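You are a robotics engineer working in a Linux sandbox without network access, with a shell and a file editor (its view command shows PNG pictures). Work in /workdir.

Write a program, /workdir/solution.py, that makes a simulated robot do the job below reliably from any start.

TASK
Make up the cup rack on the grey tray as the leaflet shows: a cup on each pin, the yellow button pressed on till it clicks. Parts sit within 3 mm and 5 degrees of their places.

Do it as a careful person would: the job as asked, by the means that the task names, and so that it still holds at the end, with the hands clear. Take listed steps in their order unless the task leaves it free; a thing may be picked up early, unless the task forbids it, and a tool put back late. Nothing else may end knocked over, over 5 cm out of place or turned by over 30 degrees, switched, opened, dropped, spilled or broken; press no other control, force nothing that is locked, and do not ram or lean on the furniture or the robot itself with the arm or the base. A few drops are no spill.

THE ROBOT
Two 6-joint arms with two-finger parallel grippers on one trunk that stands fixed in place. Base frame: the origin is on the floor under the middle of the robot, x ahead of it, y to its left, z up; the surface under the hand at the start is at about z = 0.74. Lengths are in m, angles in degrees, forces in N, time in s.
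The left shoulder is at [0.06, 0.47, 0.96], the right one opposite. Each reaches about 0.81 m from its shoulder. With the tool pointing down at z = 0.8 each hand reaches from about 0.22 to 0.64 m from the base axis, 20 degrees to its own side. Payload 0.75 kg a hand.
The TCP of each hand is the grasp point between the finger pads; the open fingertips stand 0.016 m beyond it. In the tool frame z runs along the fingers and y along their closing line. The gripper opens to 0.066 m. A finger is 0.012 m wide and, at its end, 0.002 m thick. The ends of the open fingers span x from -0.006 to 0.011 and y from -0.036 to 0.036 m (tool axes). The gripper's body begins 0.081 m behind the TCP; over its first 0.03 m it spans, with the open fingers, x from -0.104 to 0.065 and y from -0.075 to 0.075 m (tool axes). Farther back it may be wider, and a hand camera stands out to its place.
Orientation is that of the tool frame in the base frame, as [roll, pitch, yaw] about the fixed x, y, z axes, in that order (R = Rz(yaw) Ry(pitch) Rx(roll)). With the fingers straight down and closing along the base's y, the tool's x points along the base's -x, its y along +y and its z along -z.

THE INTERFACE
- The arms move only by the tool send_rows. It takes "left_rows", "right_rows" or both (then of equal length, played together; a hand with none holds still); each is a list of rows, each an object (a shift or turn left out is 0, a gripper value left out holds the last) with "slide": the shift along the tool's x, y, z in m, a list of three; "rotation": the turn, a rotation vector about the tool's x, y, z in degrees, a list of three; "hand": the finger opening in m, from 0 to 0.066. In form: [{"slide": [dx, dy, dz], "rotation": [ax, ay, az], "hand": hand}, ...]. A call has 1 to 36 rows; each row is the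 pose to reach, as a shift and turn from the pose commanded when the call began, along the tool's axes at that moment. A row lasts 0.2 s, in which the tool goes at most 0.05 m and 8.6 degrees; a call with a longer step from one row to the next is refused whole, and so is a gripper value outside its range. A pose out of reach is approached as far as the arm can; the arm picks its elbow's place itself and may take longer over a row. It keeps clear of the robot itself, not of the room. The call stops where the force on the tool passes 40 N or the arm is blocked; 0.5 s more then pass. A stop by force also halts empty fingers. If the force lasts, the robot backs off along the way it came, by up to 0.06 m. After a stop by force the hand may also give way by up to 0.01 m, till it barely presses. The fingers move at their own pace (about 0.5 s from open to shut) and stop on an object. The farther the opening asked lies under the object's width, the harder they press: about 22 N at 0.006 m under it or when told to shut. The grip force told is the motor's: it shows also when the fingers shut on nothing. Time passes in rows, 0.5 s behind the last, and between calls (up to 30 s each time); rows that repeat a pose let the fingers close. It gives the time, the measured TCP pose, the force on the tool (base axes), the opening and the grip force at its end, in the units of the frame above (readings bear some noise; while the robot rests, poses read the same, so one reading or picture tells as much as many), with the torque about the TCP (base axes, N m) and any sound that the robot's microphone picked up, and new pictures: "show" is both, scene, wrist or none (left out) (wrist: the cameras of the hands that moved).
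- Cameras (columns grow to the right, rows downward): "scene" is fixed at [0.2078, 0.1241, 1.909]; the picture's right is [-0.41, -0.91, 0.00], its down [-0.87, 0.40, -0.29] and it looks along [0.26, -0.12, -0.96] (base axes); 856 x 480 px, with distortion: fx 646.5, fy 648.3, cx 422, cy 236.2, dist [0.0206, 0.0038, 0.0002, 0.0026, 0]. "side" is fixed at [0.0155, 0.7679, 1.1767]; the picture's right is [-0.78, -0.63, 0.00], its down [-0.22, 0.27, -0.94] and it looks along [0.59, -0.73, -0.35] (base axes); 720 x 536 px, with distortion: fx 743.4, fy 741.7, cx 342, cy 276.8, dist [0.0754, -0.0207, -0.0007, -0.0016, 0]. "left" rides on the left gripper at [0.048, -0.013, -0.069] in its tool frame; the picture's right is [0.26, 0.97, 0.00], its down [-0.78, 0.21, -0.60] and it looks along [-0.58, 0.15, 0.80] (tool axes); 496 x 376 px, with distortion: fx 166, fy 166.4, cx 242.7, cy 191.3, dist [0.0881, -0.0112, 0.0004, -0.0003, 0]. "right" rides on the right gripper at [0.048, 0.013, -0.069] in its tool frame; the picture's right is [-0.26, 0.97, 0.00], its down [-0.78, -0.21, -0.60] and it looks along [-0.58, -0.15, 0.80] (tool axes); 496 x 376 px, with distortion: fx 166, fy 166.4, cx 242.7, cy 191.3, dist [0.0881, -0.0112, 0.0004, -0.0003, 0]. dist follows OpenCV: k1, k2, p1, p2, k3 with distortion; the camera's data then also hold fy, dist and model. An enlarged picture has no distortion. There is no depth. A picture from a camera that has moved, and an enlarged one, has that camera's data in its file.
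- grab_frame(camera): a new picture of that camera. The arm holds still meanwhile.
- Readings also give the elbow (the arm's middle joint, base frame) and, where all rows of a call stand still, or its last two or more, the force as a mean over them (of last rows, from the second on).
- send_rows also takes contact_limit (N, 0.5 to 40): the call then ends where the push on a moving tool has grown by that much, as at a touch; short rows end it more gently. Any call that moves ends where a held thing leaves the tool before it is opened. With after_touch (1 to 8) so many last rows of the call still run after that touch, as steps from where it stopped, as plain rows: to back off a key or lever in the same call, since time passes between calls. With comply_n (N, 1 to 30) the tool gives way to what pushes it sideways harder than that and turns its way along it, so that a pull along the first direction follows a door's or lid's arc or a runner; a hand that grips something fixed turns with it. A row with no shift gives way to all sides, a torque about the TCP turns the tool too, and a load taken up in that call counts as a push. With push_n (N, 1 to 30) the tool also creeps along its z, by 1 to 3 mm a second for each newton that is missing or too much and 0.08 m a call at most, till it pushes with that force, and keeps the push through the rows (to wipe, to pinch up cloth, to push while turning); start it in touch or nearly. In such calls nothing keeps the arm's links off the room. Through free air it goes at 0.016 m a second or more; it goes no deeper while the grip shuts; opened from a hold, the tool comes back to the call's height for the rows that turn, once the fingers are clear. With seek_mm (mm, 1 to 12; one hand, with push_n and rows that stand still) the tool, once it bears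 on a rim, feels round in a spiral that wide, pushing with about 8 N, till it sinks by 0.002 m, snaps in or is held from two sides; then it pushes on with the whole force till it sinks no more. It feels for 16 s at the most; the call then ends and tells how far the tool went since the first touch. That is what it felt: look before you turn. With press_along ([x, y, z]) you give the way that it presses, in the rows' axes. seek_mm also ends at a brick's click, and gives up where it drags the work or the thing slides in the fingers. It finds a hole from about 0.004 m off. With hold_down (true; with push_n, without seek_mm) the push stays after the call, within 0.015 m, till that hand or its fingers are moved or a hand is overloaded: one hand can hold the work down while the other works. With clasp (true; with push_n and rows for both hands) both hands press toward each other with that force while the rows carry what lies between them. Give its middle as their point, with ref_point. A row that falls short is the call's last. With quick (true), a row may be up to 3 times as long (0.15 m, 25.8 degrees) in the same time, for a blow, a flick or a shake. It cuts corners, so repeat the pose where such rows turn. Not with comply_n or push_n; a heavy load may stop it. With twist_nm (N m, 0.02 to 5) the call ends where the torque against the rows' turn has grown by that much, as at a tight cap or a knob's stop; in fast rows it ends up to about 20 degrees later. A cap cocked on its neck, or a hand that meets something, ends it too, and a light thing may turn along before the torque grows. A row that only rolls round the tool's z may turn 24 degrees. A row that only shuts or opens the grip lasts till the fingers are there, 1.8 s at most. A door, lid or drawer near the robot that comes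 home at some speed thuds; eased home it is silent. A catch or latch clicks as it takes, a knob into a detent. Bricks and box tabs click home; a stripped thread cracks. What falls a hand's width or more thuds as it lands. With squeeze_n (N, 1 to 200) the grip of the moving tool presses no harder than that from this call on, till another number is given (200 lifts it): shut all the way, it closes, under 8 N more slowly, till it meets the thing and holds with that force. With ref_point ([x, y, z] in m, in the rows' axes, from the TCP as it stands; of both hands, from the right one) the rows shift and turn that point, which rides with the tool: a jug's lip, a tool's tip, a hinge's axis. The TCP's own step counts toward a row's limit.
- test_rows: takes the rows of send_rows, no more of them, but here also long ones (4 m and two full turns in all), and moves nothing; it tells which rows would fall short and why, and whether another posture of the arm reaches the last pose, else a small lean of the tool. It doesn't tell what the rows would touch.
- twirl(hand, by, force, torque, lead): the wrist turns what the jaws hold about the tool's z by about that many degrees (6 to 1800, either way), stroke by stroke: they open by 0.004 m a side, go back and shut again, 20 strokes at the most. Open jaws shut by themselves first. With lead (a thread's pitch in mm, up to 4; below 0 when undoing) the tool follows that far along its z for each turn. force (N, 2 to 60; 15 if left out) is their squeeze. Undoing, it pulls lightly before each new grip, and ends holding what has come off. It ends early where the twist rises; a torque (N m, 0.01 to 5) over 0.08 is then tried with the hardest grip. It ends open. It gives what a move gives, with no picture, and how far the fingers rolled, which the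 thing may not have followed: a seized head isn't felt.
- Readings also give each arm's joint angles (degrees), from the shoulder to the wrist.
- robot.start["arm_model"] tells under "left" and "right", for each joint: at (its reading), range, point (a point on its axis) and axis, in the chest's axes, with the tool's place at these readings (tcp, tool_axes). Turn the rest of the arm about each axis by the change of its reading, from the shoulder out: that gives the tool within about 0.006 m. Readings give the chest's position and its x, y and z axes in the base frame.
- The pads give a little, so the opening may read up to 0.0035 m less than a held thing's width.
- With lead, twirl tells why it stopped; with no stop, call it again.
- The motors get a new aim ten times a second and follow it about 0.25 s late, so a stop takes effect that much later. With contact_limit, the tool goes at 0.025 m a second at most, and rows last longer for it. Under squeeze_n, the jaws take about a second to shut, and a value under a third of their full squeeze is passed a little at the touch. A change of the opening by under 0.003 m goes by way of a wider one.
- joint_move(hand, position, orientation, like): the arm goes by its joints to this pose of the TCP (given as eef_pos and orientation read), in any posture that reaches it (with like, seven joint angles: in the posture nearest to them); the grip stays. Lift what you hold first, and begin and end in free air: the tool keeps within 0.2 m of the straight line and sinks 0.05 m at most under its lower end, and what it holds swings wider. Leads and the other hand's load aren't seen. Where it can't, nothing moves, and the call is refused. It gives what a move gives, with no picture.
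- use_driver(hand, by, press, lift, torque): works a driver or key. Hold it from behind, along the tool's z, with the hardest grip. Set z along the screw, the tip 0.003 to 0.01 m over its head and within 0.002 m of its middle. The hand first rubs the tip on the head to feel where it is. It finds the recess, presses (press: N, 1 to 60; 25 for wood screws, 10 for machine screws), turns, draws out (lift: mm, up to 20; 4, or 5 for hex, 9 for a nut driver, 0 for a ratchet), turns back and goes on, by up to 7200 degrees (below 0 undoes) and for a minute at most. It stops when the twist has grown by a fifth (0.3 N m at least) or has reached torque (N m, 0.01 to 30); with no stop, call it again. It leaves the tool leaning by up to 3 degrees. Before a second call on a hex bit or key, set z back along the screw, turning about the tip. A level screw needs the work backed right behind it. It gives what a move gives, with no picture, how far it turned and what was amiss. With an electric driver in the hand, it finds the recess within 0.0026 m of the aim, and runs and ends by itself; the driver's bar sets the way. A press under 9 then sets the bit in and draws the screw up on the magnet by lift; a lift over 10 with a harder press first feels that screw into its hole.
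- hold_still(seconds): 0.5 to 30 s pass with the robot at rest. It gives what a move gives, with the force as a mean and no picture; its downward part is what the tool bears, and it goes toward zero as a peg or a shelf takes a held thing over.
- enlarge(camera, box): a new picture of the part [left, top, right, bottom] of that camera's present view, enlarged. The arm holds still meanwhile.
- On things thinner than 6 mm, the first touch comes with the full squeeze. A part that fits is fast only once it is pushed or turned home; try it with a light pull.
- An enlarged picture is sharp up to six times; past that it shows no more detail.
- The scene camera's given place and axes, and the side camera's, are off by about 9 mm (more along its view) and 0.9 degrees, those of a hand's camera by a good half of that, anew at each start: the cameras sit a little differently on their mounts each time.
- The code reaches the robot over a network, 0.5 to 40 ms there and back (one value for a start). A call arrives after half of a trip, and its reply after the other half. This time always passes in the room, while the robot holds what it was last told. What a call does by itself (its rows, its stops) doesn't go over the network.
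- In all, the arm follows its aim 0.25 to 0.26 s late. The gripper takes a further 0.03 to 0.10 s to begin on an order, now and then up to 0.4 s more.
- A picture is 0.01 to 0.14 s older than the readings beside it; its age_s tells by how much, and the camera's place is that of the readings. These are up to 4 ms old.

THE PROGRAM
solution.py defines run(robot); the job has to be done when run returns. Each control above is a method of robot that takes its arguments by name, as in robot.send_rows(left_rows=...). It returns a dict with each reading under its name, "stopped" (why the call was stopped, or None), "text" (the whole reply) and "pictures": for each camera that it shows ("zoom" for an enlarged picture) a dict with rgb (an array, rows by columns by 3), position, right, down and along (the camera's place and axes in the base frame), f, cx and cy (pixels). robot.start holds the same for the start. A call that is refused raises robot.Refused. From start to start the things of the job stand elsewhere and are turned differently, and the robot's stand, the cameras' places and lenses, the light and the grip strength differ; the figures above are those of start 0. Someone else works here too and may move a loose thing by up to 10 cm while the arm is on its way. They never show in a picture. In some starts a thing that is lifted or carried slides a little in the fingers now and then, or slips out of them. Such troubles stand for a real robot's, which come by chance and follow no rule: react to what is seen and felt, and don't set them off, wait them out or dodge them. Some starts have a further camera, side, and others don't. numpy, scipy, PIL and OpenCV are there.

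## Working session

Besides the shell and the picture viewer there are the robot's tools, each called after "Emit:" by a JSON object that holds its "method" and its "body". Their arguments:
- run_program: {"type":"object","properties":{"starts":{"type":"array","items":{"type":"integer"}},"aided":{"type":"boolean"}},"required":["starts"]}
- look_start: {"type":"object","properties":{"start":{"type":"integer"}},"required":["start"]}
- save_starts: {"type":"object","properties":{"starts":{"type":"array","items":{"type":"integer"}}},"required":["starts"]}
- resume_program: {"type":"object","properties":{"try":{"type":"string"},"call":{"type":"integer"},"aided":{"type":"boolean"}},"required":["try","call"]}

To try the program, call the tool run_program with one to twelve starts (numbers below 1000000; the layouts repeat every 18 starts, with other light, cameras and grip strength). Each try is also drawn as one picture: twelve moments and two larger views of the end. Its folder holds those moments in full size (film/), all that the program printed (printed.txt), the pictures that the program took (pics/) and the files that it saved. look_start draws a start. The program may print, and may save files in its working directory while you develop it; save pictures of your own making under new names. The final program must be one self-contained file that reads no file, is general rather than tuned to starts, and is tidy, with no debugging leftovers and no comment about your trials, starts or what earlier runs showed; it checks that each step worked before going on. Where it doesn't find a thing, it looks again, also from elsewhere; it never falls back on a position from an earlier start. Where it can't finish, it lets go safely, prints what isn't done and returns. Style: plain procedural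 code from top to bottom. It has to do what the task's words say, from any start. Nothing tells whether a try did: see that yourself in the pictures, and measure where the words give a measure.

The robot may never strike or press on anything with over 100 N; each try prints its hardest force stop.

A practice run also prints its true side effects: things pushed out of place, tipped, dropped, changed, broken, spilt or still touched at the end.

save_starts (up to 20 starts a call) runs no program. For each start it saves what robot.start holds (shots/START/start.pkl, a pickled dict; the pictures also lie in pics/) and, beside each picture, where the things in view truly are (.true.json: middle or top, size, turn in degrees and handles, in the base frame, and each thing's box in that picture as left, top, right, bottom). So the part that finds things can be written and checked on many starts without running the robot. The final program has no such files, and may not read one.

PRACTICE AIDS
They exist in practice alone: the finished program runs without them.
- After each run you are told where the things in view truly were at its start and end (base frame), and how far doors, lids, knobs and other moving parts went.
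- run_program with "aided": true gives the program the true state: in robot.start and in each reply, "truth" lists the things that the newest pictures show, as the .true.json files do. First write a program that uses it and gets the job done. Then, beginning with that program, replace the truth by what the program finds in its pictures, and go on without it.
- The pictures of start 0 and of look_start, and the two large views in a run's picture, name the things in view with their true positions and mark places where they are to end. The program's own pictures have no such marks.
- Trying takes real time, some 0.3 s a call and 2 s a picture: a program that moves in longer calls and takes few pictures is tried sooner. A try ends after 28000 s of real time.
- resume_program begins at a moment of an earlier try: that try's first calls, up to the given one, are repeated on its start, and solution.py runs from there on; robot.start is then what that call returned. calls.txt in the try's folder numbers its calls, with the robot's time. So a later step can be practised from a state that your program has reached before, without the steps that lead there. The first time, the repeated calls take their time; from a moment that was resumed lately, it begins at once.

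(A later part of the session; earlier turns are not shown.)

```bash
cd /workdir; cat src/g_plan.py
```

```text
# ---------------------------------------------------------------- keeping clear, and choosing grips

def skin(solids, spacing):
    """Points all over the faces of some solids."""
    points = []
    for part in solids:
        for triangle in part["corners"][ConvexHull(part["corners"]).simplices]:
            count = int(2 * length(triangle - np.roll(triangle, 1, 0)).max() / spacing) + 1
            mix = [(a, b, count - a - b) for a in range(count + 1) for b in range(count + 1 - a)]
            points.append(np.array(mix) / count @ triangle)
    points = np.vstack([part["corners"] for part in solids] + points)
    return points[np.unique(np.round(points / spacing), axis=0, return_index=True)[1]]


SKINS = {kind: skin(SHAPES[kind]["solids"], (14 if kind in (*HANDS, "forearm") else 8) * MM)
         for kind in ("left", "right", "forearm", "finger+", "finger-", "bar", "pin", "cup", "button")}


def gap(points, spare=(), reach=0.05):
    """For each set of points, how far it is from the nearest standing thing."""
    flat = points.reshape(-1, 3).astype(np.float32)
    least = np.minimum(4 * (flat[:, 2] - TABLE), reach)
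    low = np.flatnonzero(flat[:, 2] < TABLE + 0.33)
    x, y, z = flat[low].T.copy()
    for name in standing():
        if name in spare:
            continue
        frame, solids = where(name), SHAPES[BODIES[name]["kind"]]["solids"]
        corners = carry(frame, np.vstack([part["corners"] for part in solids]))
        start, end = corners.min(0) - reach, corners.max(0) + reach
        near = low[(z < end[2]) & (x > start[0]) & (x < end[0]) & (y > start[1]) & (y < end[1])]
        local = carry(inverse(frame), flat[near])
        for part in solids if len(near) else ():
            least[near] = np.minimum(least[near], (local @ part["planes"][:, :3].T + part["planes"][:, 3]).max(1))
    return least.reshape(points.shape[:-1]).min(-1)


def clearance(hand, joints, width, spare=()):
    """For each set of joint angles, the room that arm, hand and load have; the fingers may touch `spare`."""
    frames = true_pose(hand, joints)
    forearms = frames @ pose(-HAND_LENGTH * UP, turn("ZY", -joints[..., 5], -joints[..., 4]))
    near = [SKINS["finger+"] + (0, width / 2, 0), SKINS["finger-"] - (0, width / 2, 0)]
    load = ARMS[hand]["holds"]
    if load:
        near.append(carry(BODIES[load]["pose"], SKINS[BODIES[load]["kind"]]))
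    body = np.minimum(gap(carry(frames, SKINS[hand])), gap(carry(forearms, SKINS["forearm"])))
    return np.minimum(gap(carry(frames, np.vstack(near)), spare), np.maximum(body - 5 * MM, 0.4 * body))


def leg_costs(hand, starts, ends, width, count):
    """What straight moves of the joints cost, by their length and by how near they come to things."""
    joints = np.linspace(starts, ends, count)
    frames = true_pose(hand, joints.reshape(-1, 6)).reshape(count, -1, 4, 4)
    room = clearance(hand, joints.reshape(-1, 6), width).reshape(count, -1)
    load = ARMS[hand]["holds"]
    lowest = (frames @ BODIES[load]["pose"] if load else frames)[..., 2, 3]
    toll = 1 + 12 * np.clip(1 - room / 0.035, 0, 2) ** 2 + 3 * np.clip((TABLE + 0.13 - lowest) / 0.05, 0, 1)
    steps = length(np.diff(frames[..., :3, 3], axis=0)) + 0.001 * np.abs(ends - starts).max(-1) / count
    least = np.minimum(np.minimum(room[0], room[-1]) - 2 * MM, 8 * MM)
    return (steps * (toll[1:] + toll[:-1]) / 2).sum(0) + 100 * (room.min(0) < least) + 100 * (room[-1] < -2 * MM)


def ways_out(hand, joints, width):
    """The cheapest few stops above and behind a pose, with what it costs to get there."""
    frame = true_pose(hand, joints)
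    inward = unit((SHOULDER[hand] - frame[:3, 3]) * (1, 1, 0))
    shifts = [up * UP + back * inward + side * np.cross(UP, inward) for up in (0, 0.035, 0.075, 0.115, 0.16, 0.2)
              for back, side in ((0, 0), (0.03, 0), (0.07, 0), (0.13, 0), (0.06, 0.06), (0.06, -0.06))]
    stops = joints_for(hand, shifted(frame, np.array(shifts)))
    stops = np.vstack([joints, stops[leeway(hand, stops) > 0]])
    return stops, leg_costs(hand, np.broadcast_to(joints, stops.shape), stops, width, 9)


def travel(robot, hand, goal, width=None, anyway=False):
    """Takes the hand to a pose by a way that keeps clear of everything known, or `anyway` by the best there is."""
    if not ARMS[hand]["aim known"]:
        renew_aim(robot, hand)
    opening = READING[hand + "_grip_width"] if width is None else max(width, READING[hand + "_grip_width"])
    start, end = ARMS[hand]["joints"], joints_for(hand, goal)
    (outs, out_costs), (ins, in_costs) = ways_out(hand, start, opening), ways_out(hand, end, opening)
    first, second = np.indices((len(outs), len(ins))).reshape(2, -1)
    known = out_costs[first] + in_costs[second]
    places = [true_pose(hand, stops)[:, :3, 3] for stops in (outs, ins)]
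    span = length(places[0][first] - places[1][second])
    lower = np.minimum(places[0][first, 2], places[1][second, 2])
    tried = np.unique(np.concatenate([np.argsort(known + span - liking * lower)[:6] for liking in (0, 2, 4, 8, 30)]))
    costs = known[tried] + leg_costs(hand, outs[first[tried]], ins[second[tried]], opening, 24)
    best = tried[costs.argmin()]
    if costs.min() > 100 and not anyway:
        return False
    return follow(robot, hand, [outs[first[best]], ins[second[best]], end], width=width)


def park(robot, hand):
    side = np.sign(SHOULDER[hand][1])
    goal = pose(SHOULDER[hand] + (0.09, 0.3 * side, 0.11), tool_axes(73 * side, 10))
    return length(where(hand)[:3, 3] - goal[:3, 3]) < 0.05 or any(travel(robot, hand, goal, None, True) for _ in range(3))


# For each kind of part, in the leaflet's order and in mm: its width and height, the heights at which it
# may be held (the best first), the opening to come with, how far out the pads meet its axis, how far it is
# lifted before it is carried off, how deep it goes into its seat and how well it has to be centred for
# that; then in N what the hand bears while it carries the part and once that rests in its seat.
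FIGURES = ("width", "top", "holds", "opening", "pad", "lift", "depth", "within", "weight", "rests")
PARTS = {"bar": dict(zip(FIGURES, (40, 18, (10,), 56, 15, 32, 22, 1.5, 6.5, 5))),
         "button": dict(zip(FIGURES, (26, 16, (10,), 46, 13, 40, 9, 0.7, 0, 0))),
         "pin": dict(zip(FIGURES, (16, 143, (88, 100, 112, 122), 36, 9, 50, 17, 0.7, 0.6, -3))),
         "cup": dict(zip(FIGURES, (40, 88, (56, 76), 58, 9, 40, 85, 1.0, 0.3, -2)))}
SETBACKS = Counter()


def pad(kind):
    """The point between the fingers that is brought to a part's axis."""
    return pose(np.array([3.4, 0, PARTS[kind]["pad"]]) * MM)


def grip_pose(kind, axes, height, along=0):
    """The hand's pose in the frame of a part."""
    return pose(np.stack(np.broadcast_arrays(0, along, height), -1) * MM, axes) @ inverse(pad(kind))


def stand_off(kind, height):
    """The hand's step back along its fingers to where it is well clear of a part."""
    return pose((0, 0, -(PARTS[kind]["top"] - height + 38) * MM))


def reach_costs(hand, frames):
    joints = joints_for(hand, frames)
    room = leeway(hand, joints)
    return np.where(room > 0, 3 * np.exp(-room / 4) + np.clip(np.abs(joints[..., 3]) - 30, 0, None) / 40, np.inf)


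def station_costs(hand, kind, frames, height, rise, spare, most=6):
    """What it costs to have the hand at each pose, with the way in along the fingers and the way up."""
    ways = np.stack([frames, frames @ stand_off(kind, height), raised(frames, rise)])
    costs = reach_costs(hand, ways).max(0)
    order = np.argsort(costs)
    chosen = order[np.isfinite(costs[order])][:most]
    out = np.full(len(frames), np.inf)
    if len(chosen):
        ways = np.concatenate([ways, [frames @ twist(untwist(stand_off(kind, height)) / 2)]])[:, chosen]
        room = clearance(hand, joints_for(hand, ways).reshape(-1, 6), PARTS[kind]["opening"] * MM, spare)
        room = room.reshape(4, -1).min(0)
        out[chosen] = np.where(room > 1.5 * MM, costs[chosen] + 6 * np.exp(-room / (5 * MM)), np.inf)
    return out


def round_station(hand, name, place, rise, lean, height):
    """The best azimuth, and its cost, for holding a round part at a place."""
    kind = BODIES[name]["kind"]
    offsets = np.array([0, 3, -3, 7, -7, 13, -13, 21, -21, 32, -32, 45, -45, 60, -60, 78, -78])
    azimuths = bearing(hand, place) + offsets
    frames = pose(place) @ grip_pose(kind, tool_axes(azimuths, lean), height)
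    before = dict(BODIES[name])
    attach(name, None, pose(place))
    costs = station_costs(hand, kind, frames, height, rise, [name], len(offsets)) + np.abs(offsets) / 100
    BODIES[name].update(before)
    return costs.min(), azimuths[costs.argmin()]


def plan_round(name, place, rise, hands=HANDS, origin=None):
    """The cheapest way for one hand to take a round part and set it at a place, coming down by `rise`."""
    kind = BODIES[name]["kind"]
    origin = where(name)[:3, 3] if origin is None else origin
    best = {"cost": np.inf}
    options = [(abs(lean - 20) / 25 + max(lean - 33, 0) / 4 + 0.4 * rank, lean, height)
               for lean in (5, 12, 20, 27, 33, 37, 41, 44, 47, 51) for rank, height in enumerate(PARTS[kind]["holds"])]
    for base, lean, height in sorted(options):
        for hand in hands:
            cost = base + SETBACKS[name, hand] + 2 * SETBACKS[name, hand, lean]
            if cost > best["cost"] - 0.3 or max(length((end - SHOULDER[hand])[:2]) for end in (origin, place)) \
                    > 0.61 + 0.21 * np.sin(np.radians(lean)):
                continue
            put_cost, put_azimuth = round_station(hand, name, place, rise, lean, height)
            if cost + put_cost < best["cost"]:
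                take_cost, take_azimuth = round_station(hand, name, origin, PARTS[kind]["lift"] * MM, lean, height)
                if cost + put_cost + take_cost < best["cost"]:
                    best = {"cost": cost + put_cost + take_cost, "hand": hand, "name": name, "height": height,
                            "lean": lean, "grip": grip_pose(kind, tool_axes(take_azimuth, lean), height),
                            "turn": put_azimuth - take_azimuth}
    return best


# At long reach the bar is as much as a shoulder can raise. So the hand may close on it a little
# askew, and it tips the bar onto its near edge, which brings the arm in, before it takes the weight.

SIDES, LEANS = (values.ravel() for values in np.meshgrid((90, -90), (10, 20, 28, 35, 40, 45)))
SKEWS, ROLLS = (values.ravel() for values in np.meshgrid((-4, 0, 4), np.arange(-12, 13, 4)))
TIPS = np.arange(-36, 37, 6)
BAR_HOLDS = grip_pose("bar", tool_axes(SIDES, LEANS), np.full(len(LEANS), 10))
BAR_GRIPS = pose(10 * MM * UP, turn("zy", SKEWS, ROLLS)) @ pose(-10 * MM * UP) @ BAR_HOLDS[:, None]
BAR_EDGES = np.sign(TIPS)[:, None] * (20 * MM, 0, 0)
BAR_TIPS = pose(BAR_EDGES, turn("y", TIPS)) @ pose(-BAR_EDGES)
HOLD_COSTS = np.abs(LEANS - 20) / 25 + np.clip(LEANS - 35, 0, None) / 5
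GRIP_COSTS = SKEWS ** 2 / 16 + ROLLS ** 2 / 50
TIP_COSTS = TIPS ** 2 / 900


def strain_costs(hand, frames):
    """What it costs to bear the bar at each pose, by its moment and the arm's about the shoulder."""
    elbow, wrist, tool = arm_chain(hand, joints_for(hand, frames))
    moment = sum(weight * length((point - SHOULDER[hand])[..., :2])
                 for weight, point in ((8.5, elbow), (7.9, wrist), (11, tool[..., :3, 3])))
    return reach_costs(hand, frames) + np.exp((moment - 13.1) / 0.35)


def rough_bar_costs(hand, origins, goal):
    """For each origin and hold, what carrying the bar would cost with nothing in the way."""
    origins = origins[..., None, None, :, :]
    return (HOLD_COSTS + strain_costs(hand, raised(goal, 0.035) @ BAR_HOLDS)
            + (GRIP_COSTS + reach_costs(hand, origins @ BAR_GRIPS)).min(-1)
            + (TIP_COSTS + strain_costs(hand, origins @ BAR_TIPS @ BAR_HOLDS[:, None])).min(-1))


def bar_station(hand, frame, grips, rise):
    before = dict(BODIES["bar"])
    attach("bar", None, frame)
    costs = station_costs(hand, "bar", frame @ grips, 10, rise, ["bar"], 8)
    BODIES["bar"].update(before)
    return costs


def plan_bar(origin, goal):
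    """The cheapest way for one hand to carry the bar from one pose to another."""
    best = {"cost": np.inf}
    options = [(cost + SETBACKS["bar", hand, LEANS[k]], hand, k)
               for hand in HANDS for k, cost in enumerate(rough_bar_costs(hand, origin, goal))]
    for cost, hand, k in sorted(options)[:6]:
        if cost >= best["cost"]:
            break
        hold, tipped = BAR_HOLDS[k], origin @ BAR_TIPS @ BAR_HOLDS[k]
        room = clearance(hand, joints_for(hand, tipped), 0.04, ["bar"])
        tips = np.where(room > 2 * MM, TIP_COSTS + strain_costs(hand, tipped) + 6 * np.exp(-room / (5 * MM)), np.inf)
        grips = GRIP_COSTS + bar_station(hand, origin, BAR_GRIPS[k], 0)
        cost = (HOLD_COSTS[k] + tips.min() + grips.min() + strain_costs(hand, raised(goal, 0.035) @ hold)
                + bar_station(hand, goal, hold[None], 0.035)[0] + SETBACKS["bar", hand, LEANS[k]])
        if cost < best["cost"]:
            best = {"cost": cost, "hand": hand, "name": "bar", "height": 10, "lean": LEANS[k], "turn": 0, "hold": hold,
                    "grip": BAR_GRIPS[k, grips.argmin()], "tip": BAR_TIPS[tips.argmin()]}
    return best


def plan_hook(origin, end):
    """The cheapest way to have the corners of the open fingertips in two of the bar's holes at both poses."""
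    side, lean, along = (values.ravel() for values in np.meshgrid((0, 180), (15, 22, 28, 34, 40), (-105, -35, 35, 105)))
    grips = pose(np.c_[0 * along, along, 0 * along + 14] * MM, tool_axes(side, lean)) @ pose((-8.3 * MM, 0, -16 * MM))
    plans = []
    for hand in HANDS:
        costs = np.abs(lean - 22) / 25 + np.abs(along) / 70 + sum(bar_station(hand, frame, grips, 0) for frame in (origin, end))
        plans.append({"cost": costs.min(), "hand": hand, "name": "bar", "height": 10, "grip": grips[costs.argmin()]})
    return min(plans, key=lambda plan: plan["cost"])


def plan_slide(goal, limit):
    """Where to slide the bar, and how, so that it can be taken to its goal for less than the limit."""
    origin = where("bar")
    x, y, yaw = (values.ravel() for values in np.meshgrid(np.arange(-0.12, 0.05, 0.008), np.arange(-0.15, 0.16, 0.025),
                                                         np.arange(-16, 17, 4)))
    steps = np.c_[x, y, np.zeros((len(x), 3)), np.radians(yaw)]
    ways = origin @ twist(np.linspace(0.25, 1, 4)[:, None, None] * steps)
    outline = SKINS["bar"][(np.abs(SKINS["bar"][:, 2] - 0.012) < 0.004)][::2]
    room = gap(carry(ways, outline), ["bar"])
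    free = (room.min(0) > min(gap(carry(origin, outline)[None], ["bar"])[0] - MM, 9 * MM)) & (room[-1] > 11 * MM)
    ends, toll = ways[-1, free], (8 * np.hypot(x, y) + np.abs(yaw) / 16 + 3 * np.exp(-room[-1] / 0.008))[free]
    rough = toll + np.min([rough_bar_costs(hand, ends, goal).min(-1) for hand in HANDS], 0)
    best = {"cost": limit}
    for k in np.argsort(rough)[:25]:
        cost = toll[k] + plan_bar(ends[k], goal)["cost"] if rough[k] < best["cost"] else np.inf
        if cost < best["cost"]:
            plan = plan_hook(origin, ends[k])
            if np.isfinite(plan["cost"]):
                best = dict(plan, cost=cost, end=ends[k])
    return best
```

```bash
cd /workdir; cat src/h_handle.py
```

```text
# ---------------------------------------------------------------- taking and setting down

def corners_of(name, frame=None):
    corners = np.vstack([part["corners"] for part in SHAPES[BODIES[name]["kind"]]["solids"]])
    return carry(where(name) if frame is None else frame, corners)


def miss(hand, goal, point):
    """How far a point of the hand is from where it would be with the hand at the goal."""
    return carry(where(hand), point) - carry(goal, point)


def steer(robot, hand, goal, point, within, height=2 * MM, tries=4):
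    """Corrects the hand till a point of it is sideways within that distance of its goal."""
    for _ in range(tries):
        error = miss(hand, goal, point)
        if length(error[:2]) < within and abs(error[2]) < height:
            return True
        glide(robot, hand, raised(goal, error[2] * (abs(error[2]) < height)), 0.012)
    return length(miss(hand, goal, point)[:2]) < within


def upright_like(frame, yaw):
    return pose(frame[:3, 3], turn("z", yaw))


def holding(hand, kind):
    return abs(READING[hand + "_grip_width"] / MM - PARTS[kind]["width"] - 1) < 6


def see_load(hand, views):
    """Finds how the held part lies in the fingers, through which it may have slid; tells whether it was found."""
    name = ARMS[hand]["holds"]
    before, grip = BODIES[name]["pose"], where(hand) @ pad(BODIES[name]["kind"])
    near = slack_about(name, grip, slack((2, 0.6, 2), (1.5, 4, 1.5)))
    far = slack_about(name, grip, slack((5, 1, 5), (3, 10, 3)))
    best, frame = 0.46, before
    for spread, tries in ((near, 2000), (near + slack((0, 0, 18), 0), 6000), (far + slack((0, 0, 12), 0), 12000)):
        if best < 0.68:
            BODIES[name]["pose"] = before
            share = overall(locate(views, [name], {name: spread}, 0.72, 3, tries)[0])
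            if share > best + 0.04:
                best, frame = share, BODIES[name]["pose"]
    BODIES[name]["pose"] = frame
    return best > 0.5


def see_part(robot, hand, name, give):
    """Looks at a standing part with a hand's camera; tells whether it is there."""
    bar = BODIES[name]["kind"] == "bar"
    views = hand_views(robot, hand, None if bar else corners_of(name))
    matches = sight(hand, views, name, slack((give, give, 0), (0, 0, 0.4 * give * bar)))
    return name in matches and matches[name][1] > 0.5


def approach(robot, plan, opening):
    """Brings the open hand to its planned pose on a part, looking twice; tells whether the part is there."""
    hand, name, grip = plan["hand"], plan["name"], plan["grip"]
    kind = BODIES[name]["kind"]
    back, middle = stand_off(kind, plan["height"]), pad(kind)[:3, 3]
    attach(name, BODIES[name]["parent"], upright_like(where(name), heading(where(name)[:3, 0]) * (kind == "bar")))
    if not park(robot, HANDS[hand == "left"]) or not travel(robot, hand, where(name) @ grip @ back, opening):
        return False
    if not see_part(robot, hand, name, 4):
        return False
    joints = joints_for(hand, where(name) @ grip)
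    if leeway(hand, joints) < -5 or clearance(hand, joints[None], opening, [name])[0] < -MM:
        return False
    steer(robot, hand, where(name) @ grip @ twist(0.8 * untwist(back)), middle, 3 * MM, 4 * MM)
    glide(robot, hand, where(name) @ grip @ pose((0, 0, -11 * MM)))
    if not see_part(robot, hand, name, 1.5):
        glide(robot, hand, where(hand) @ back)
        return False
    steer(robot, hand, where(name) @ grip @ pose((0, 0, -6 * MM * ("end" in plan))), middle, 1.3 * MM, 1.5 * MM)
    return True


def pick(robot, plan):
    """Takes a part as planned and lifts it; gives the seat that it came from, if it is in the hand."""
    hand, name = plan["hand"], plan["name"]
    kind = BODIES[name]["kind"]
    if not approach(robot, plan, PARTS[kind]["opening"] * MM):
        return None
    resting, home = where(name), (BODIES[name]["parent"], BODIES[name]["pose"])
    set_grip(robot, hand, 0)
    if holding(hand, kind):
        attach(name, hand)
        ARMS[hand]["holds"] = name
        start = where(hand)
        if kind == "bar":
            BODIES[name]["pose"], start = inverse(plan["hold"]), resting @ plan["tip"] @ plan["hold"]
            ARMS[hand]["bears"] = 2
            glide(robot, hand, start, free=False)
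        ARMS[hand]["bears"] = PARTS[kind]["weight"]
        any(glide(robot, hand, raised(start, PARTS[kind]["lift"] * MM), 0.006) for _ in range(3))
        if holding(hand, kind):
            return home
        attach(name, home[0], resting)
    let_go(robot, hand, plan)
    return None


def slide_bar(robot, plan):
    """Draws the bar over the table with the fingertips in two of its holes."""
    hand = plan["hand"]
    if not approach(robot, plan, OPEN):
        return False
    glide(robot, hand, where("bar") @ plan["grip"], 0.005, free=False)
    ARMS[hand]["bears"] = -4
    glide(robot, hand, where("bar") @ plan["grip"], 0.005, free=False)
    attach("bar", hand)
    glide(robot, hand, plan["end"] @ plan["grip"], 0.008, free=False)
    attach("bar", None, pose((*where("bar")[:2, 3], TABLE), turn("z", heading(where("bar")[:3, 0]))))
    ARMS[hand]["bears"] = 0
    glide(robot, hand, raised(where(hand), 0.015), 0.008, free=False)
    glide(robot, hand, where(hand) @ pose((0, 0, -0.035)))
    return see_part(robot, hand, "bar", 8)


def seat_pose(seat):
    parent, local = seat
    return local if parent is None else where(parent) @ local


def over_seat(hand, seat, yaw, height):
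    """The hand's pose that has its load upright at a height over a seat."""
    load = BODIES[ARMS[hand]["holds"]]
    frame = seat_pose(seat)
    return raised(frame if load["kind"] == "bar" else upright_like(frame, yaw), height) @ inverse(load["pose"])


def height_over(name, seat):
    return where(name)[2, 3] - seat_pose(seat)[2, 3]


def depth_of(kind, seat):
    """How far a part goes down into or onto a seat."""
    return PARTS[kind]["depth"] * MM if seat[0] else 0


def off_seat(name, seat):
    """How far a part is from its seat: the bar by the height of its ends, the others by their feet."""
    if name == "bar":
        return np.abs(carry(inverse(seat_pose(seat)) @ where(name), [(0, -0.17, 0), (0, 0.17, 0)])[:, 2]).max()
    return length(where(name)[:3, 3] - seat_pose(seat)[:3, 3])


def look_over(robot, hand, seat):
    """Finds the held part in the hand and the hand over the seat; tells whether the seat is there."""
    name = ARMS[hand]["holds"]
    kind = BODIES[name]["kind"]
    around = carry(seat_pose(seat), [(x, y, depth_of(kind, seat)) for x in (-0.03, 0.03) for y in (-0.03, 0.03)])
    views = hand_views(robot, hand, None if kind == "bar" else np.vstack([around, where(name)[:3, 3]]))
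    if not see_load(hand, views):
        return False
    bearers = lineage(seat[0])
    matches = sight(hand, views, bearers[-1] if bearers else None, slack((1.5, 1.5, 0), (0, 0, 0.5)))
    return not bearers or overall({name: matches.get(name, (0, 0)) for name in bearers}) > 0.5


def centre(robot, hand, seat, yaw):
    """Brings the held part, by sight, to just over the mouth of its seat; tells whether it is there."""
    name = ARMS[hand]["holds"]
    kind = BODIES[name]["kind"]
    within = PARTS[kind]["within"] * MM if seat[0] else 4 * MM
    for height, allowed in ((12 * MM, 3 * within), (4 * MM, within)):
        if not holding(hand, kind) or not look_over(robot, hand, seat):
            return False
        steer(robot, hand, over_seat(hand, seat, yaw, depth_of(kind, seat) + height), BODIES[name]["pose"][:3, 3],
              allowed, max(height / 3, 2 * MM), 5)
    return True


def lower(robot, hand, seat, yaw):
    """Brings the held part down into or onto its seat, right home; tells whether it is seen to be there."""
    name = ARMS[hand]["holds"]
    kind = BODIES[name]["kind"]
    depth, blind = depth_of(kind, seat), 0
    for _ in range(6):
        if not centre(robot, hand, seat, yaw):
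            blind += 1
        else:
            glide(robot, hand, over_seat(hand, seat, yaw, max(depth - 11 * MM, -2 * MM)), 0.005, free=False)
            if height_over(name, seat) < max(depth - 5 * MM, 4 * MM):
                if depth > 20 * MM:
                    glide(robot, hand, over_seat(hand, seat, yaw, 4 * MM), 0.01, free=False)
                ARMS[hand]["bears"] = PARTS[kind]["rests"]
                glide(robot, hand, over_seat(hand, seat, yaw, -3 * MM), 0.004, free=False)
                look_over(robot, hand, seat)
                if off_seat(name, seat) < 6 * MM and holding(hand, kind):
                    return True
        if not holding(hand, kind):
            break
        ARMS[hand]["bears"] = PARTS[kind]["weight"]
        glide(robot, hand, raised(where(hand), depth + (14 + 20 * blind) * MM - height_over(name, seat)), 0.008)
        if blind > 1:
            break
    return False


def press(robot, hand, seat):
    """Pushes the held button down, harder and harder, till it clicks; tells whether it did."""
    goal = shifted(where(hand), seat_pose(seat)[:3, 3] - where("button")[:3, 3] - 2 * MM * UP)
    for push in range(3, 22, 3):
        if not clicked():
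            ARMS[hand]["bears"] = -push
            glide(robot, hand, goal, 0.005, free=False)
    return clicked()


def clicked():
    return bool(SOUNDS) and SOUNDS[-1] != "pop"


def let_go(robot, hand, plan):
    """Takes the load off the arm, opens the fingers by stages, so that nothing is jolted, and backs off."""
    kind = BODIES[plan["name"]]["kind"]
    if abs(ARMS[hand]["bears"]) > 4:
        ARMS[hand]["bears"] = 0
        glide(robot, hand, where(hand), 0.008, free=False)
    width = READING[hand + "_grip_width"]
    for opening in (width - 2 * MM, width + 2 * MM, width + 6 * MM) if holding(hand, kind) else ():
        set_grip(robot, hand, opening)
    set_grip(robot, hand, (PARTS[kind]["opening"] - 3) * MM)
    ARMS[hand].update(holds=None, bears=0)
    glide(robot, hand, where(hand) @ stand_off(kind, plan["height"]), 0.012)


def put(robot, plan, seat, yaw):
    """Carries the held part to a seat and sets it there, still held; tells whether that worked."""
    hand, name = plan["hand"], plan["name"]
    kind = BODIES[name]["kind"]
    for _ in range(4):
        if not holding(hand, kind):
            break
        see_load(hand, hand_views(robot, hand))
        if travel(robot, hand, over_seat(hand, seat, yaw, depth_of(kind, seat) + 24 * MM)):
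            return lower(robot, hand, seat, yaw)
    return False


def is_seated(robot, hand, name, seat):
    """Looks whether a part that was let go lies as it should; if not, it counts as loose where it is."""
    views = hand_views(robot, hand, None if name == "bar" else corners_of(name))
    matches = sight(hand, views, name, slack((1.5, 1.5, 4), (1, 1, 0.5)))
    if name in matches and matches[name][1] > 0.5 and off_seat(name, seat) > 4 * MM:
        attach(name, None)
        return False
    if seat[0]:
        attach(name, seat[0], seat_pose(seat))
    else:
        attach(name, None, pose((*where(name)[:2, 3], TABLE), turn("z", heading(where(name)[:3, 0]))))
    return True


def move_part(robot, plan, seat):
    """Takes a part to a seat, or else back to where it came from; tells whether it got to the seat."""
    hand, name = plan["hand"], plan["name"]
    home = pick(robot, plan)
    if not home:
        return False
    SOUNDS.clear()
    done = put(robot, plan, seat, plan["turn"]) and (name != "button" or not seat[0] or press(robot, hand, seat))
    if not done and holding(hand, BODIES[name]["kind"]):
        seat = home
        put(robot, plan, home, 0)
    if not holding(hand, BODIES[name]["kind"]):
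        attach(name, None, NOWHERE)
        let_go(robot, hand, plan)
        return False
    attach(name, seat[0], seat_pose(seat))
    let_go(robot, hand, plan)
    return is_seated(robot, hand, name, seat) and done
```

```bash
cd /workdir; cat src/i_survey.py src/j_job.py; cat dev/harness.py dev/sum.sh dev/watch.py
```

```text
# ---------------------------------------------------------------- finding things on the table

CELL = 2.5 * MM
GRID = np.stack(np.meshgrid(np.arange(0.18, 0.84, CELL), np.arange(-0.8, 0.8, CELL), TABLE), -1)[:, :, 0]


def set_up_things(robot):
    add_body("scene camera", None, camera_pose(robot.start["pictures"]["scene"]))
    add_body("stand", "stand", pose(TABLE * UP))
    for name in ("tray", "leaflet", "bar", "block", "button"):
        add_body(name, name, NOWHERE)
    for number, socket in enumerate(SOCKETS, 1):
        add_body(f"pin {number}", "pin", pose(np.r_[socket, 13] * MM), "block")
        add_body(f"cup {number}", "cup", NOWHERE)


def from_above(view, height):
    """A view as it would look from straight above, for what lies at one height over the table."""
    if ("above", height) not in view:
        pixels = project(view, carry(inverse(where(view["camera"])), GRID + height * UP))
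        view["above", height] = {"image": colours(view["image"], pixels), "valid": in_picture(view, pixels)}
    return view["above", height]


def right_colour(flat, kind):
    """Where in a view from above the colour suits the top of a kind of thing."""
    rgb = flat["image"]
    usual = np.median(rgb[flat["valid"]].mean(-1)) if flat["valid"].any() else 0
    if kind == "bar":
        return cv2.dilate(rgb.mean(-1), np.ones((9, 9))) < usual
    if kind == "cup":
        whiteness = cv2.dilate(2 * rgb.min(-1) - rgb.max(-1), np.ones((7, 7)))
        return cv2.erode(whiteness, np.ones((5, 5))) > 0.9 * usual
    if kind == "button":
        yellow = (rgb[..., :2].min(-1) - rgb[..., 2]) / (rgb.sum(-1) + 20)
        around = cv2.circle(np.zeros((21, 21), np.uint8), (10, 10), 10, 1)
        return cv2.erode(yellow, np.ones((5, 5))) > np.maximum(1.5 * cv2.dilate(yellow, around), 0.15)
    return True


def scan(view, kind, count):
    """The likeliest poses for a kind of thing that stands on the table, by its level top edges."""
    rows = SHAPES[kind]["edges"]
    rows = rows[(np.abs(rows[:, 5]) < 0.01) & (np.maximum(rows[:, 8], rows[:, 11]) > 0.9)]
    rows = rows[np.searchsorted(np.cumsum(rows[:, 15]), (np.arange(90) + 0.5) / 90 * rows[:, 15].sum())]
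    heights = np.round(rows[:, 2] / (8 * MM)) * 8 * MM
    border, maps, round_part = 80, {}, kind in ("cup", "button")
    for height in set(heights):
        flat = from_above(view, height)
        maps[height] = np.pad(edge_maps(flat, 2 - round_part) * flat["valid"],
                              ((0, 0), (border, border), (border, border)))
    normals = np.cross(UP, rows[:, 3:6])
    signs = np.sign((normals * rows[:, 12:15]).sum(1).round(6))
    angles = np.arctan2(normals[:, 1], normals[:, 0]) + np.pi * (signs < 0)
    best, yaws = np.zeros(GRID.shape[:2], np.float32), np.zeros(GRID.shape[:2])
    for yaw in (0,) if round_part else range(-90, 90, 2):
        layers = np.round((angles + np.radians(yaw)) * 6 / np.pi).astype(int) % 12 + 12 * (signs == 0)
        cells = np.round(rows[:, :3] @ turn("z", yaw).T / CELL).astype(int) + border
        score = np.zeros_like(best)
        for height, layer, (x, y, _) in zip(heights, layers, cells):
            score += maps[height][layer, y:y + len(best), x:x + best.shape[1]]
        best, yaws = np.maximum(best, score), np.where(score > best, yaw, yaws)
    best *= right_colour(from_above(view, heights[0]), kind)
    peaks = np.argwhere((best > 0) & (best == cv2.dilate(best, np.ones((11, 11)))))
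    peaks = sorted(map(tuple, peaks), key=lambda peak: -best[peak])[:count]
    return [pose(GRID[peak], turn("z", yaws[peak])) for peak in peaks]


def find(view, name, frames):
    """Tries a lost thing at each of some poses, and leaves it where it matches the view best, if well enough."""
    kind, names = BODIES[name]["kind"], with_riders(name)
    camera = BODIES[view["camera"]]["pose"]
    planar = {name: slack((4, 4, 0), (0, 0, 2))}
    best, best_frame = 0.73 if kind == "cup" else 0.6, NOWHERE
    for frame in frames:
        attach(name, None, frame)
        if gap(raised(frame, 0.01)[None, None, :3, 3], names)[0] < 0.008:
            continue
        shown = fit([view], names, planar)[0][name][0]
        frame = where(name)
        share = overall(fit([view], names, {**planar, view["camera"]: slack((0, 0, 12), 0)}, (2, 1.5, 1.5))[0])
        BODIES[view["camera"]]["pose"] = camera
        if share > best and shown > {"button": 5, "cup": 12}.get(kind, 40):
            best, best_frame = share, frame
    attach(name, None, best_frame)


def find_lost(view):
    """Seeks every lost thing that stands on the table."""
    for kind in ("tray", "leaflet", "block", "bar", "button", "cup"):
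        names = [name for name in named(kind) if lost(name) and not BODIES[name]["parent"]]
        if names and kind != "leaflet":
            frames = scan(view, kind, 16 if kind == "cup" else 8)
            if kind in ("tray", "block"):
                frames += [frame @ pose(axes=turn("z", 180)) for frame in frames]
            for name in names:
                find(view, name, frames)
        elif names and not lost("tray"):
            attach("leaflet", None, where("tray") @ pose((0.19, 0, 0)))
            find(view, "leaflet", search(view, names, "leaflet", slack((45, 90, 0), (0, 0, 4)), 4, 30000))


def seats(kind):
    """Where the parts of a kind belong: on what, and at which pose in its frame. The outermost come first."""
    places = {"bar": [("tray", (0, 0, 20))], "button": [("tray", (*STUD, 18))],
              "pin": [("bar", (0, y, 1)) for y in HOLES],
              "cup": [(pin, (0, 0, 58)) for pin in named("pin") if BODIES[pin]["parent"] == "bar"]}[kind]
    return sorted([(parent, pose(np.array(place) * MM)) for parent, place in places],
                  key=lambda seat: -abs(seat_pose(seat)[1, 3]))


def sitter(seat):
    """The name of the part that is at a seat, if any."""
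    return next((name for name, body in BODIES.items()
                 if body["parent"] == seat[0] and length(body["pose"][:3, 3] - seat[1][:3, 3]) < 0.01), None)


def shows(view, name, least, unseen):
    """Whether a view shows a thing about where it is taken to be; `unseen` is the answer where it is hidden."""
    before, rides = BODIES[name]["pose"], BODIES[name]["parent"] is not None
    shown, share = fit([view], [name], {name: slack((2, 2, 0), (rides, rides, 0.7))}, (5, 3, 2, 1.5, 1.5))[0][name]
    if rides or length(BODIES[name]["pose"][:3, 3] - before[:3, 3]) < 3 * MM:
        BODIES[name]["pose"] = before
    return share > least if shown > 5 else unseen


def check_riders(robot, view, root):
    """Checks the parts in the block or on the tray, and tries the lost ones at the empty places there."""
    close = zoomed(robot, "scene", view, np.vstack([corners_of(root), corners_of(root) + 0.14 * UP]), 2, 5)
    free = {root: slack((3, 3, 0), (0, 0, 1.5)), "scene camera": slack((5, 5, 12), 0.2)}
    before = {name: BODIES[name]["pose"] for name in free}
    fit([close], with_riders(root), free, (9, 7, 5, 3, 2, 1.5))
    for name in sorted(with_riders(root), key=lambda name: -len(lineage(name)))[:-1]:
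        if len(with_riders(name)) == 1 and not shows(close, name, 0.33, True):
            attach(name, None, NOWHERE)
    for name in [name for kind in PARTS for name in named(kind) if lost(name) and not BODIES[name]["parent"]]:
        kind = BODIES[name]["kind"]
        for seat in seats(kind) + [("block", pose(np.r_[socket, 13] * MM)) for socket in SOCKETS if kind == "pin"]:
            if lost(name) and root in lineage(seat[0]) and not sitter(seat):
                attach(name, seat[0], seat_pose(seat))
                if not shows(close, name, 0.47, False):
                    attach(name, None, NOWHERE)
    for name in free:
        BODIES[name]["pose"] = before[name]


def look_from_above(robot):
    """Checks all that is known in the scene camera's picture, and seeks there what is not."""
    for hand in HANDS:
        park(robot, hand)
    view = make_view(take(robot.grab_frame(camera="scene"))["pictures"]["scene"], "scene camera")
    known = [name for name in standing() if name != "stand" and not BODIES[name]["parent"]]
    if known:
        fit([view], known, {"scene camera": slack(2, 0.1)})
    for name in known:
        if not shows(view, name, 0.5, True):
            attach(name, None, NOWHERE)
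    find_lost(view)
    if not known:
        found = [name for name in standing() if name != "stand"]
        free = {name: slack((4, 4, 0), (0, 0, 2)) for name in found if not BODIES[name]["parent"]}
        fit([view], found, {"scene camera": slack((9, 9, 12), 0.9), **free}, (3, 2, 2, 1.5, 1.5, 1.5))
    for root in ("block", "tray"):
        if not lost(root):
            check_riders(robot, view, root)
    return view


def look_with_hand(robot, hand, swing):
    """Looks over the table from high up; tells whether the hand's camera and its place were found."""
    azimuth = swing * np.sign(SHOULDER[hand][1])
    goal = pose(SHOULDER[hand] + turn("z", azimuth) @ (0.38, 0, 0.04), tool_axes(azimuth, 10))
    if not park(robot, HANDS[hand == "left"]) or not travel(robot, hand, goal, OPEN):
        return False
    view = hand_views(robot, hand)[0]
    ARMS[hand]["camera found"] = ARMS[hand]["camera found"] or fit_camera_to_fingers(view, hand) > 0.8
    placed = ARMS[hand]["camera found"] and bool(sight(hand, [view]))
    if placed or lost("tray"):
        find_lost(view)
    return placed


def missing():
    return [name for name in BODIES if lost(name) and name not in ("leaflet", "block")]


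def survey(robot):
    """Looks over the table; while something is missing, also more closely and from the hands."""
    view = look_from_above(robot)
    for x, y in ((x, y) for y in (0, 0.3, -0.3, 0.6, -0.6) for x in (0.65, 0.35)):
        if missing():
            find_lost(zoomed(robot, "scene", view, np.array([(x, y, TABLE)]), 2.5, 2.5))
    for swing, hand in ((swing, hand) for swing in (-45, -5, -70) for hand in HANDS):
        if missing():
            look_with_hand(robot, hand, swing)


# ---------------------------------------------------------------- the job

def empty_seats(kind):
    return [seat for seat in seats(kind) if not sitter(seat)]


def table_spots(name):
    """Free places on the table, between the two arms, as seats."""
    spots = np.array([(x, y, TABLE) for x in np.arange(0.27, 0.48, 0.04) for y in np.arange(-0.2, 0.21, 0.04)])
    room = gap(spots[:, None] + 0.03 * UP * (1, 0, 0) + np.array([0.015, 0.06])[:, None] * UP, [name], 0.06)
    order = np.argsort(length(spots - (0.35, 0, TABLE)) - 5 * room)
    return [(None, pose(spot)) for spot in spots[order[room[order] > 0.04]]]


def plan_to(name, seat, origin=None):
    rise = depth_of(BODIES[name]["kind"], seat) + 20 * MM
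    return dict(plan_round(name, seat_pose(seat)[:3, 3], rise, origin=origin), seat=seat)


def plan_clearing():
    """A move to a free place for a cup that would be hard to get at behind the full rack, if there is one."""
    add_body("full rack", "full rack", pose(), "tray")
    cups = [name for name in named("cup") if not lost(name) and not BODIES[name]["parent"]]
    hard = [name for name in cups if plan_to(name, (None, where(name)))["cost"] > 8 and SETBACKS[name] < 2]
    del BODIES["full rack"]
    plans = [plan_to(name, spot) for name in hard for spot in table_spots(name)[:3]]
    return min(plans + [{"cost": np.inf}], key=itemgetter("cost"))


def plan_next(kind):
    """The move that fills the outermost empty seat; where no hand reaches both ends, the first half of it."""
    order = seats(kind)
    if kind == "pin" and not any(map(sitter, order)):
        best = plan_clearing()
        if "hand" in best:
            SETBACKS[best["name"]] += 1
            return best
    first = next(number for number, seat in enumerate(order) if not sitter(seat))
    goal, later = order[first], order[first + 1:]
    loose = [name for name in named(kind) if not lost(name) and name not in map(sitter, order)]
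    passing = [sitter(seat) for seat in later if kind == "pin" and sitter(seat)]
    best = {"cost": np.inf}
    for name in loose + passing:
        best = min(best, plan_to(name, goal), key=itemgetter("cost"))
    if best["cost"] < RELAY_COST + 2 or not loose:
        return best
    relays = [seat for seat in later[::-1] if not sitter(seat)][:2] if kind == "pin" else table_spots(loose[0])[:4]
    for relay in relays:
        onward = plan_to(loose[0], goal, seat_pose(relay)[:3, 3])["cost"] + RELAY_COST
        for name in loose:
            if onward < best["cost"]:
                plan = plan_to(name, relay)
                best = min(best, dict(plan, cost=plan["cost"] + onward), key=itemgetter("cost"))
    return best


def mount_bar(robot):
    """Sets the bar into the cradles; where it lies too far off to be lifted, it is first drawn nearer."""
    seat = seats("bar")[0]
    if (where("bar")[:3, 1] @ where("tray")[:3, 1]) < 0:
        attach("bar", None, where("bar") @ pose(axes=turn("z", 180)))
    plan = plan_bar(where("bar"), seat_pose(seat))
    if plan["cost"] > 6 and SETBACKS["slides"] < 3:
        slide = plan_slide(seat_pose(seat), plan["cost"] - 1.5)
        if "end" in slide:
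            SETBACKS["slides"] += 1
            return slide_bar(robot, slide)
    return try_plan(robot, dict(plan, seat=seat))


def try_plan(robot, plan):
    """Carries a plan out; one that fails is dearer the next time."""
    if "hand" not in plan:
        return False
    if move_part(robot, plan, plan["seat"]):
        return True
    SETBACKS.update([(plan["name"], plan["hand"]), (plan["name"], plan["hand"], plan["lean"])])
    return False


def undone():
    """The kinds of part that are not all in their places, in the leaflet's order."""
    return [kind for kind in PARTS if sum(bool(sitter(seat)) for seat in seats(kind)) < len(named(kind))]


RELAY_COST = 5


def run(robot):
    set_up_arms(robot)
    set_up_things(robot)
    look_from_above(robot)
    for hand in HANDS:
        any(look_with_hand(robot, hand, swing) for swing in (-42, -20, -60, 0))
    failures = 0
    for _ in range(60):
        survey(robot)
        if not undone() or failures > 6:
            break
        kind = undone()[0]
        if lost("tray") or kind == "bar" and lost("bar"):
            worked = False
        else:
            worked = mount_bar(robot) if kind == "bar" else try_plan(robot, plan_next(kind))
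        failures = 0 if worked else failures + 1
    for hand in HANDS:
        park(robot, hand)
    for kind in undone():
        print(f"Not done: {len(named(kind)) - sum(bool(sitter(seat)) for seat in seats(kind))} x {kind} not in place.")

# ======== development harness (not part of the final program)
import pickle as _pk, time as _tm, copy as _cp, os as _os, traceback as _tb
np.set_printoptions(precision=1,suppress=True,linewidth=220)
_T=open('trace.txt','w'); _S=[]; _N={'pic':0,'loc':0,'call':0}; _os.makedirs('ov',exist_ok=True); _t0=_tm.time()
def say(*a): print('[%d c%d %.0fs]'%(_N['loc'],_N['call'],_tm.time()-_t0),*a,file=_T,flush=True)
def _six(T): s=untwist(T); return np.r_[s[:3]*1e3,np.degrees(s[3:])]
def _overlay(view,names,s=1.5):
    im=np.clip(view['image'][:,:,::-1]*1.5,0,255).astype('u1'); im=cv2.resize(im,None,fx=s,fy=s,interpolation=cv2.INTER_CUBIC); im=cv2.copyMakeBorder(im,0,max(0,570-len(im)),0,0,0)[:570]
    for n in names:
        rows=samples(view,n)
        if not len(rows): continue
        _,px,nr,sg=in_image(view,inverse(where(view['camera']))@where(n),rows); off,cl=find_edges(view,px,nr,sg,1.5)
        for p,o,c in zip(px,off,cl):
            x,y=np.round((p+.5)*s-.5).astype(int); im[max(y,0):y+2,max(x,0):x+2]=(0,255,0) if c>.2 and abs(o)<1 else (0,200,255) if c>.2 else (0,0,255)
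    return im
_mv=make_view
def make_view(picture,camera):
    v=_mv(picture,camera); _N['pic']+=1; v['id']=_N['pic']
    _pk.dump((dict(picture,rgb=cv2.imencode('.png',picture['rgb'],[16,1])[1]),camera),open('ov/p%03d.pkl'%v['id'],'wb')); return v
_loc=locate
def locate(views,names,free,*a,**k):
    _N['loc']+=1; _S.append((_N['loc'],_cp.deepcopy(BODIES),_cp.deepcopy(ARMS),[v['id'] for v in views],names,free,a,k)); b=next(iter(free)); P=BODIES[b]['pose']
    m,left=_loc(views,names,free,*a,**k); _S[-1]+=({n:BODIES[n]['pose'] for n in free},)
    say('  locate',b,'%.2f'%overall(m),'step',_six(inverse(P)@BODIES[b]['pose']),'sd',np.sqrt(np.diag(left))*np.r_[[1e3]*3,[57.3]*3],' '.join('%s:%d/%.1f'%(n,*q) for n,q in m.items()))
    return m,left
class _Robot:
    def __init__(s,r): s._r=r
    def __getattr__(s,n):
        f=getattr(s._r,n)
        if n in('start','Refused'): return f
        def call(**k):
            r=f(**k); _N['call']+=1
            if n not in('grab_frame','enlarge'):
                h=k.get('hand') or ('left' if 'left_rows' in k else 'right'); opt={a:b for a,b in k.items() if a[-4:]!='rows'}
                if n=='send_rows': opt['n']=len(k[h+'_rows'])
                if n=='joint_move': opt={}
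                extra=[l for l in r['text'].split('\n') if l.split(':')[0] not in r and l.strip()]
                say('   ',n,h[0],opt,'t%.0f'%r['time'],np.array(r[h+'_eef_pos'])*1e3,'F',r[h+'_wrist_force'],'w%.1f'%(r[h+'_grip_width']*1e3),r[h+'_grip_force'],(r['stopped'] or '')[:150],{a:b for a,b in r.items() if a not in s._r.start and 'mean force' not in a and 'allow a turn' not in a and 'stop' not in a} or '',extra or '')
            return r
        return call
_F=[]; _fo=follow
def follow(robot,hand,path,*a,**k):
    arm=ARMS[hand]; b=(arm['joints'],arm['way'],arm['lag']); r=_fo(robot,hand,path,*a,**k); G=true_pose(hand,path[-1]); P=BODIES[arm['holds']]['pose'][:3,3] if arm['holds'] else np.zeros(3)
    _F.append((hand,b,path[-1],arm['joints'],arm_joints(hand,arm['aim']),arm['way'],arm['holds'],k.get('free',True),r,arm['bears'],READING[hand+'_wrist_force']))
    say('      err',(carry(where(hand),P)-carry(G,P))*1e3,'dq',(arm['joints']-path[-1])*10,'q',arm['joints'].round(0),'way',arm['way'].astype(int)); return r
def _wrap(name,before=None,after=None):
    f=globals().get(name)
    if f is None: return
    def w(*a,**k):
        if before: say('>>',name,before(*a,**k))
        r=f(*a,**k)
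        if after: say('<<',name,after(r,*a,**k))
        return r
    globals()[name]=w
def _plan(p): return ' '.join('%s=%s'%(k,('%.1f'%v if isinstance(v,float) else v)) for k,v in p.items() if k in('name','hand','cost','lean','height','turn'))+(' seat %s %s'%(p['seat'][0],p['seat'][1][:3,3]*1e3) if 'seat' in p else '')
_wrap('try_plan',lambda r,p:_plan(p),lambda x,r,p:(x,p.get('name')))
_wrap('slide_bar',lambda r,p:_plan(p),lambda x,r,p:(x,_six(inverse(p['end'])@where('bar'))))
_wrap('approach',None,lambda x,*a:x); _wrap('pick',None,lambda x,*a:bool(x)); _wrap('press',None,lambda x,*a:(x,SOUNDS))
_wrap('centre',None,lambda x,*a:x)
_sl=see_load
def see_load(hand,views):
    n=ARMS[hand]['holds']; P=BODIES[n]['pose']; r=_sl(hand,views); d=_six(inverse(P)@BODIES[n]['pose'])
    if not r or abs(d[2])>2.5 or np.abs(d[3:5]).max()>5: say('<< SLID',n,r,d[:5])
    return r
_wrap('travel',None,lambda x,r,h,*a:(x,h))
_wrap('lower',None,lambda x,r,h,seat,y:(x,_six(inverse(seat_pose(seat))@where(ARMS[h]['holds']))[:5]))
_wrap('off_seat',None,lambda x,n,seat:'%s %.1f %s'%(n,x*1e3,_six(inverse(seat_pose(seat))@where(n))[:5]))
_wrap('look_with_hand',None,lambda x,r,h,s:(x,h,s))
_wrap('find',None,lambda x,v,n,f:(n,'lost' if lost(n) else where(n)[:2,3]*1e3))
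_fit=fit; _L={}
def fit(views,names,*a,**k):
    r=_fit(views,names,*a,**k); _L['m']=r[0]; return r
_sh=shows; _SH=[]
def shows(view,name,*a):
    r=_sh(view,name,*a); _SH.append('%s:%d/%.2f%s'%(name,*_L['m'][name],'' if r else '!!')); return r
_lfa=look_from_above
def look_from_above(robot):
    _SH.clear(); v=_lfa(robot); _N['loc']+=1; _S.append((_N['loc'],_cp.deepcopy(BODIES),_cp.deepcopy(ARMS),[v['id']],[n for n in standing() if n!='stand'],{},(),{},{}))
    say('== survey',' '.join(_SH),'LOST',[n for n in BODIES if lost(n)]); return v
_run=run
def run(robot):
    try: _run(_Robot(robot))
    except Exception: say(_tb.format_exc()); raise
    finally: _pk.dump(_S,open('states.pkl','wb')); _pk.dump((BODIES,ARMS,_F),open('end.pkl','wb'))
#!/bin/sh
# one line per step
grep "try_plan\|<< lower\|<< approach F\|travel (F\|centre F\|slide_bar\|LOST \['\|<< press\|SLID\|stopped in\|out of reach" /workdir/runs/$1/trace.txt | sed -E 's/== survey.*LOST/LOST/; s/array//; s/ +send_rows.*(stopped in row [0-9]+|out of reach)(.{0,40}).*/\1\2/; s/np.True_/True/; s/cost=//; s/hand=//; s/name=//; s/height=/h/; s/lean=/l/; s/ turn=[-0-9.]+//; s/  +/ /g' | awk '/>> /{printf "\n%s %s ",$1,$2} {sub(/^\[[0-9]+ c[0-9]+ [0-9]+s\] (<<|>>)? ?(try_plan )?/,""); printf "%s | ", $0}' | cut -c1-${2:-260}; echo
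import time, numpy as np
def watch(robot,label,n,dt):
    for k in range(n):
        r=robot.grab_frame(camera='scene')
        T=sorted([t for t in r['truth'] if t['name'] in('mandrel pin','rack bar')],key=lambda t:(t['name'],t['centre'][1]))
        print(label,k,*['%d,%d,%d/%s'%(*np.round(np.array(t['centre'])*1e3),t.get('tilt')) for t in T])
        time.sleep(dt)
from scipy.spatial.transform import Rotation
def mv(robot,d,n=4,hand='right',**k):
    r=robot.hold_still(seconds=0.5); R=Rotation.from_euler('xyz',r[hand+'_orientation'],degrees=True).as_matrix(); d=R.T@np.array(d)*1e-3
    r=robot.send_rows(**{hand+'_rows':[{'slide':(d*min(i+1,n)/n).tolist()} for i in range(n+1)]},**k); print('  moved',r[hand+'_eef_pos'],r[hand+'_wrist_force'],r['stopped'])
def grip(robot,ws,hand='right',**k):
    r=robot.send_rows(**{hand+'_rows':[{'hand':w*1e-3} for w in ws]},**k); print('  grip',r[hand+'_grip_width'],r[hand+'_grip_force'])
```

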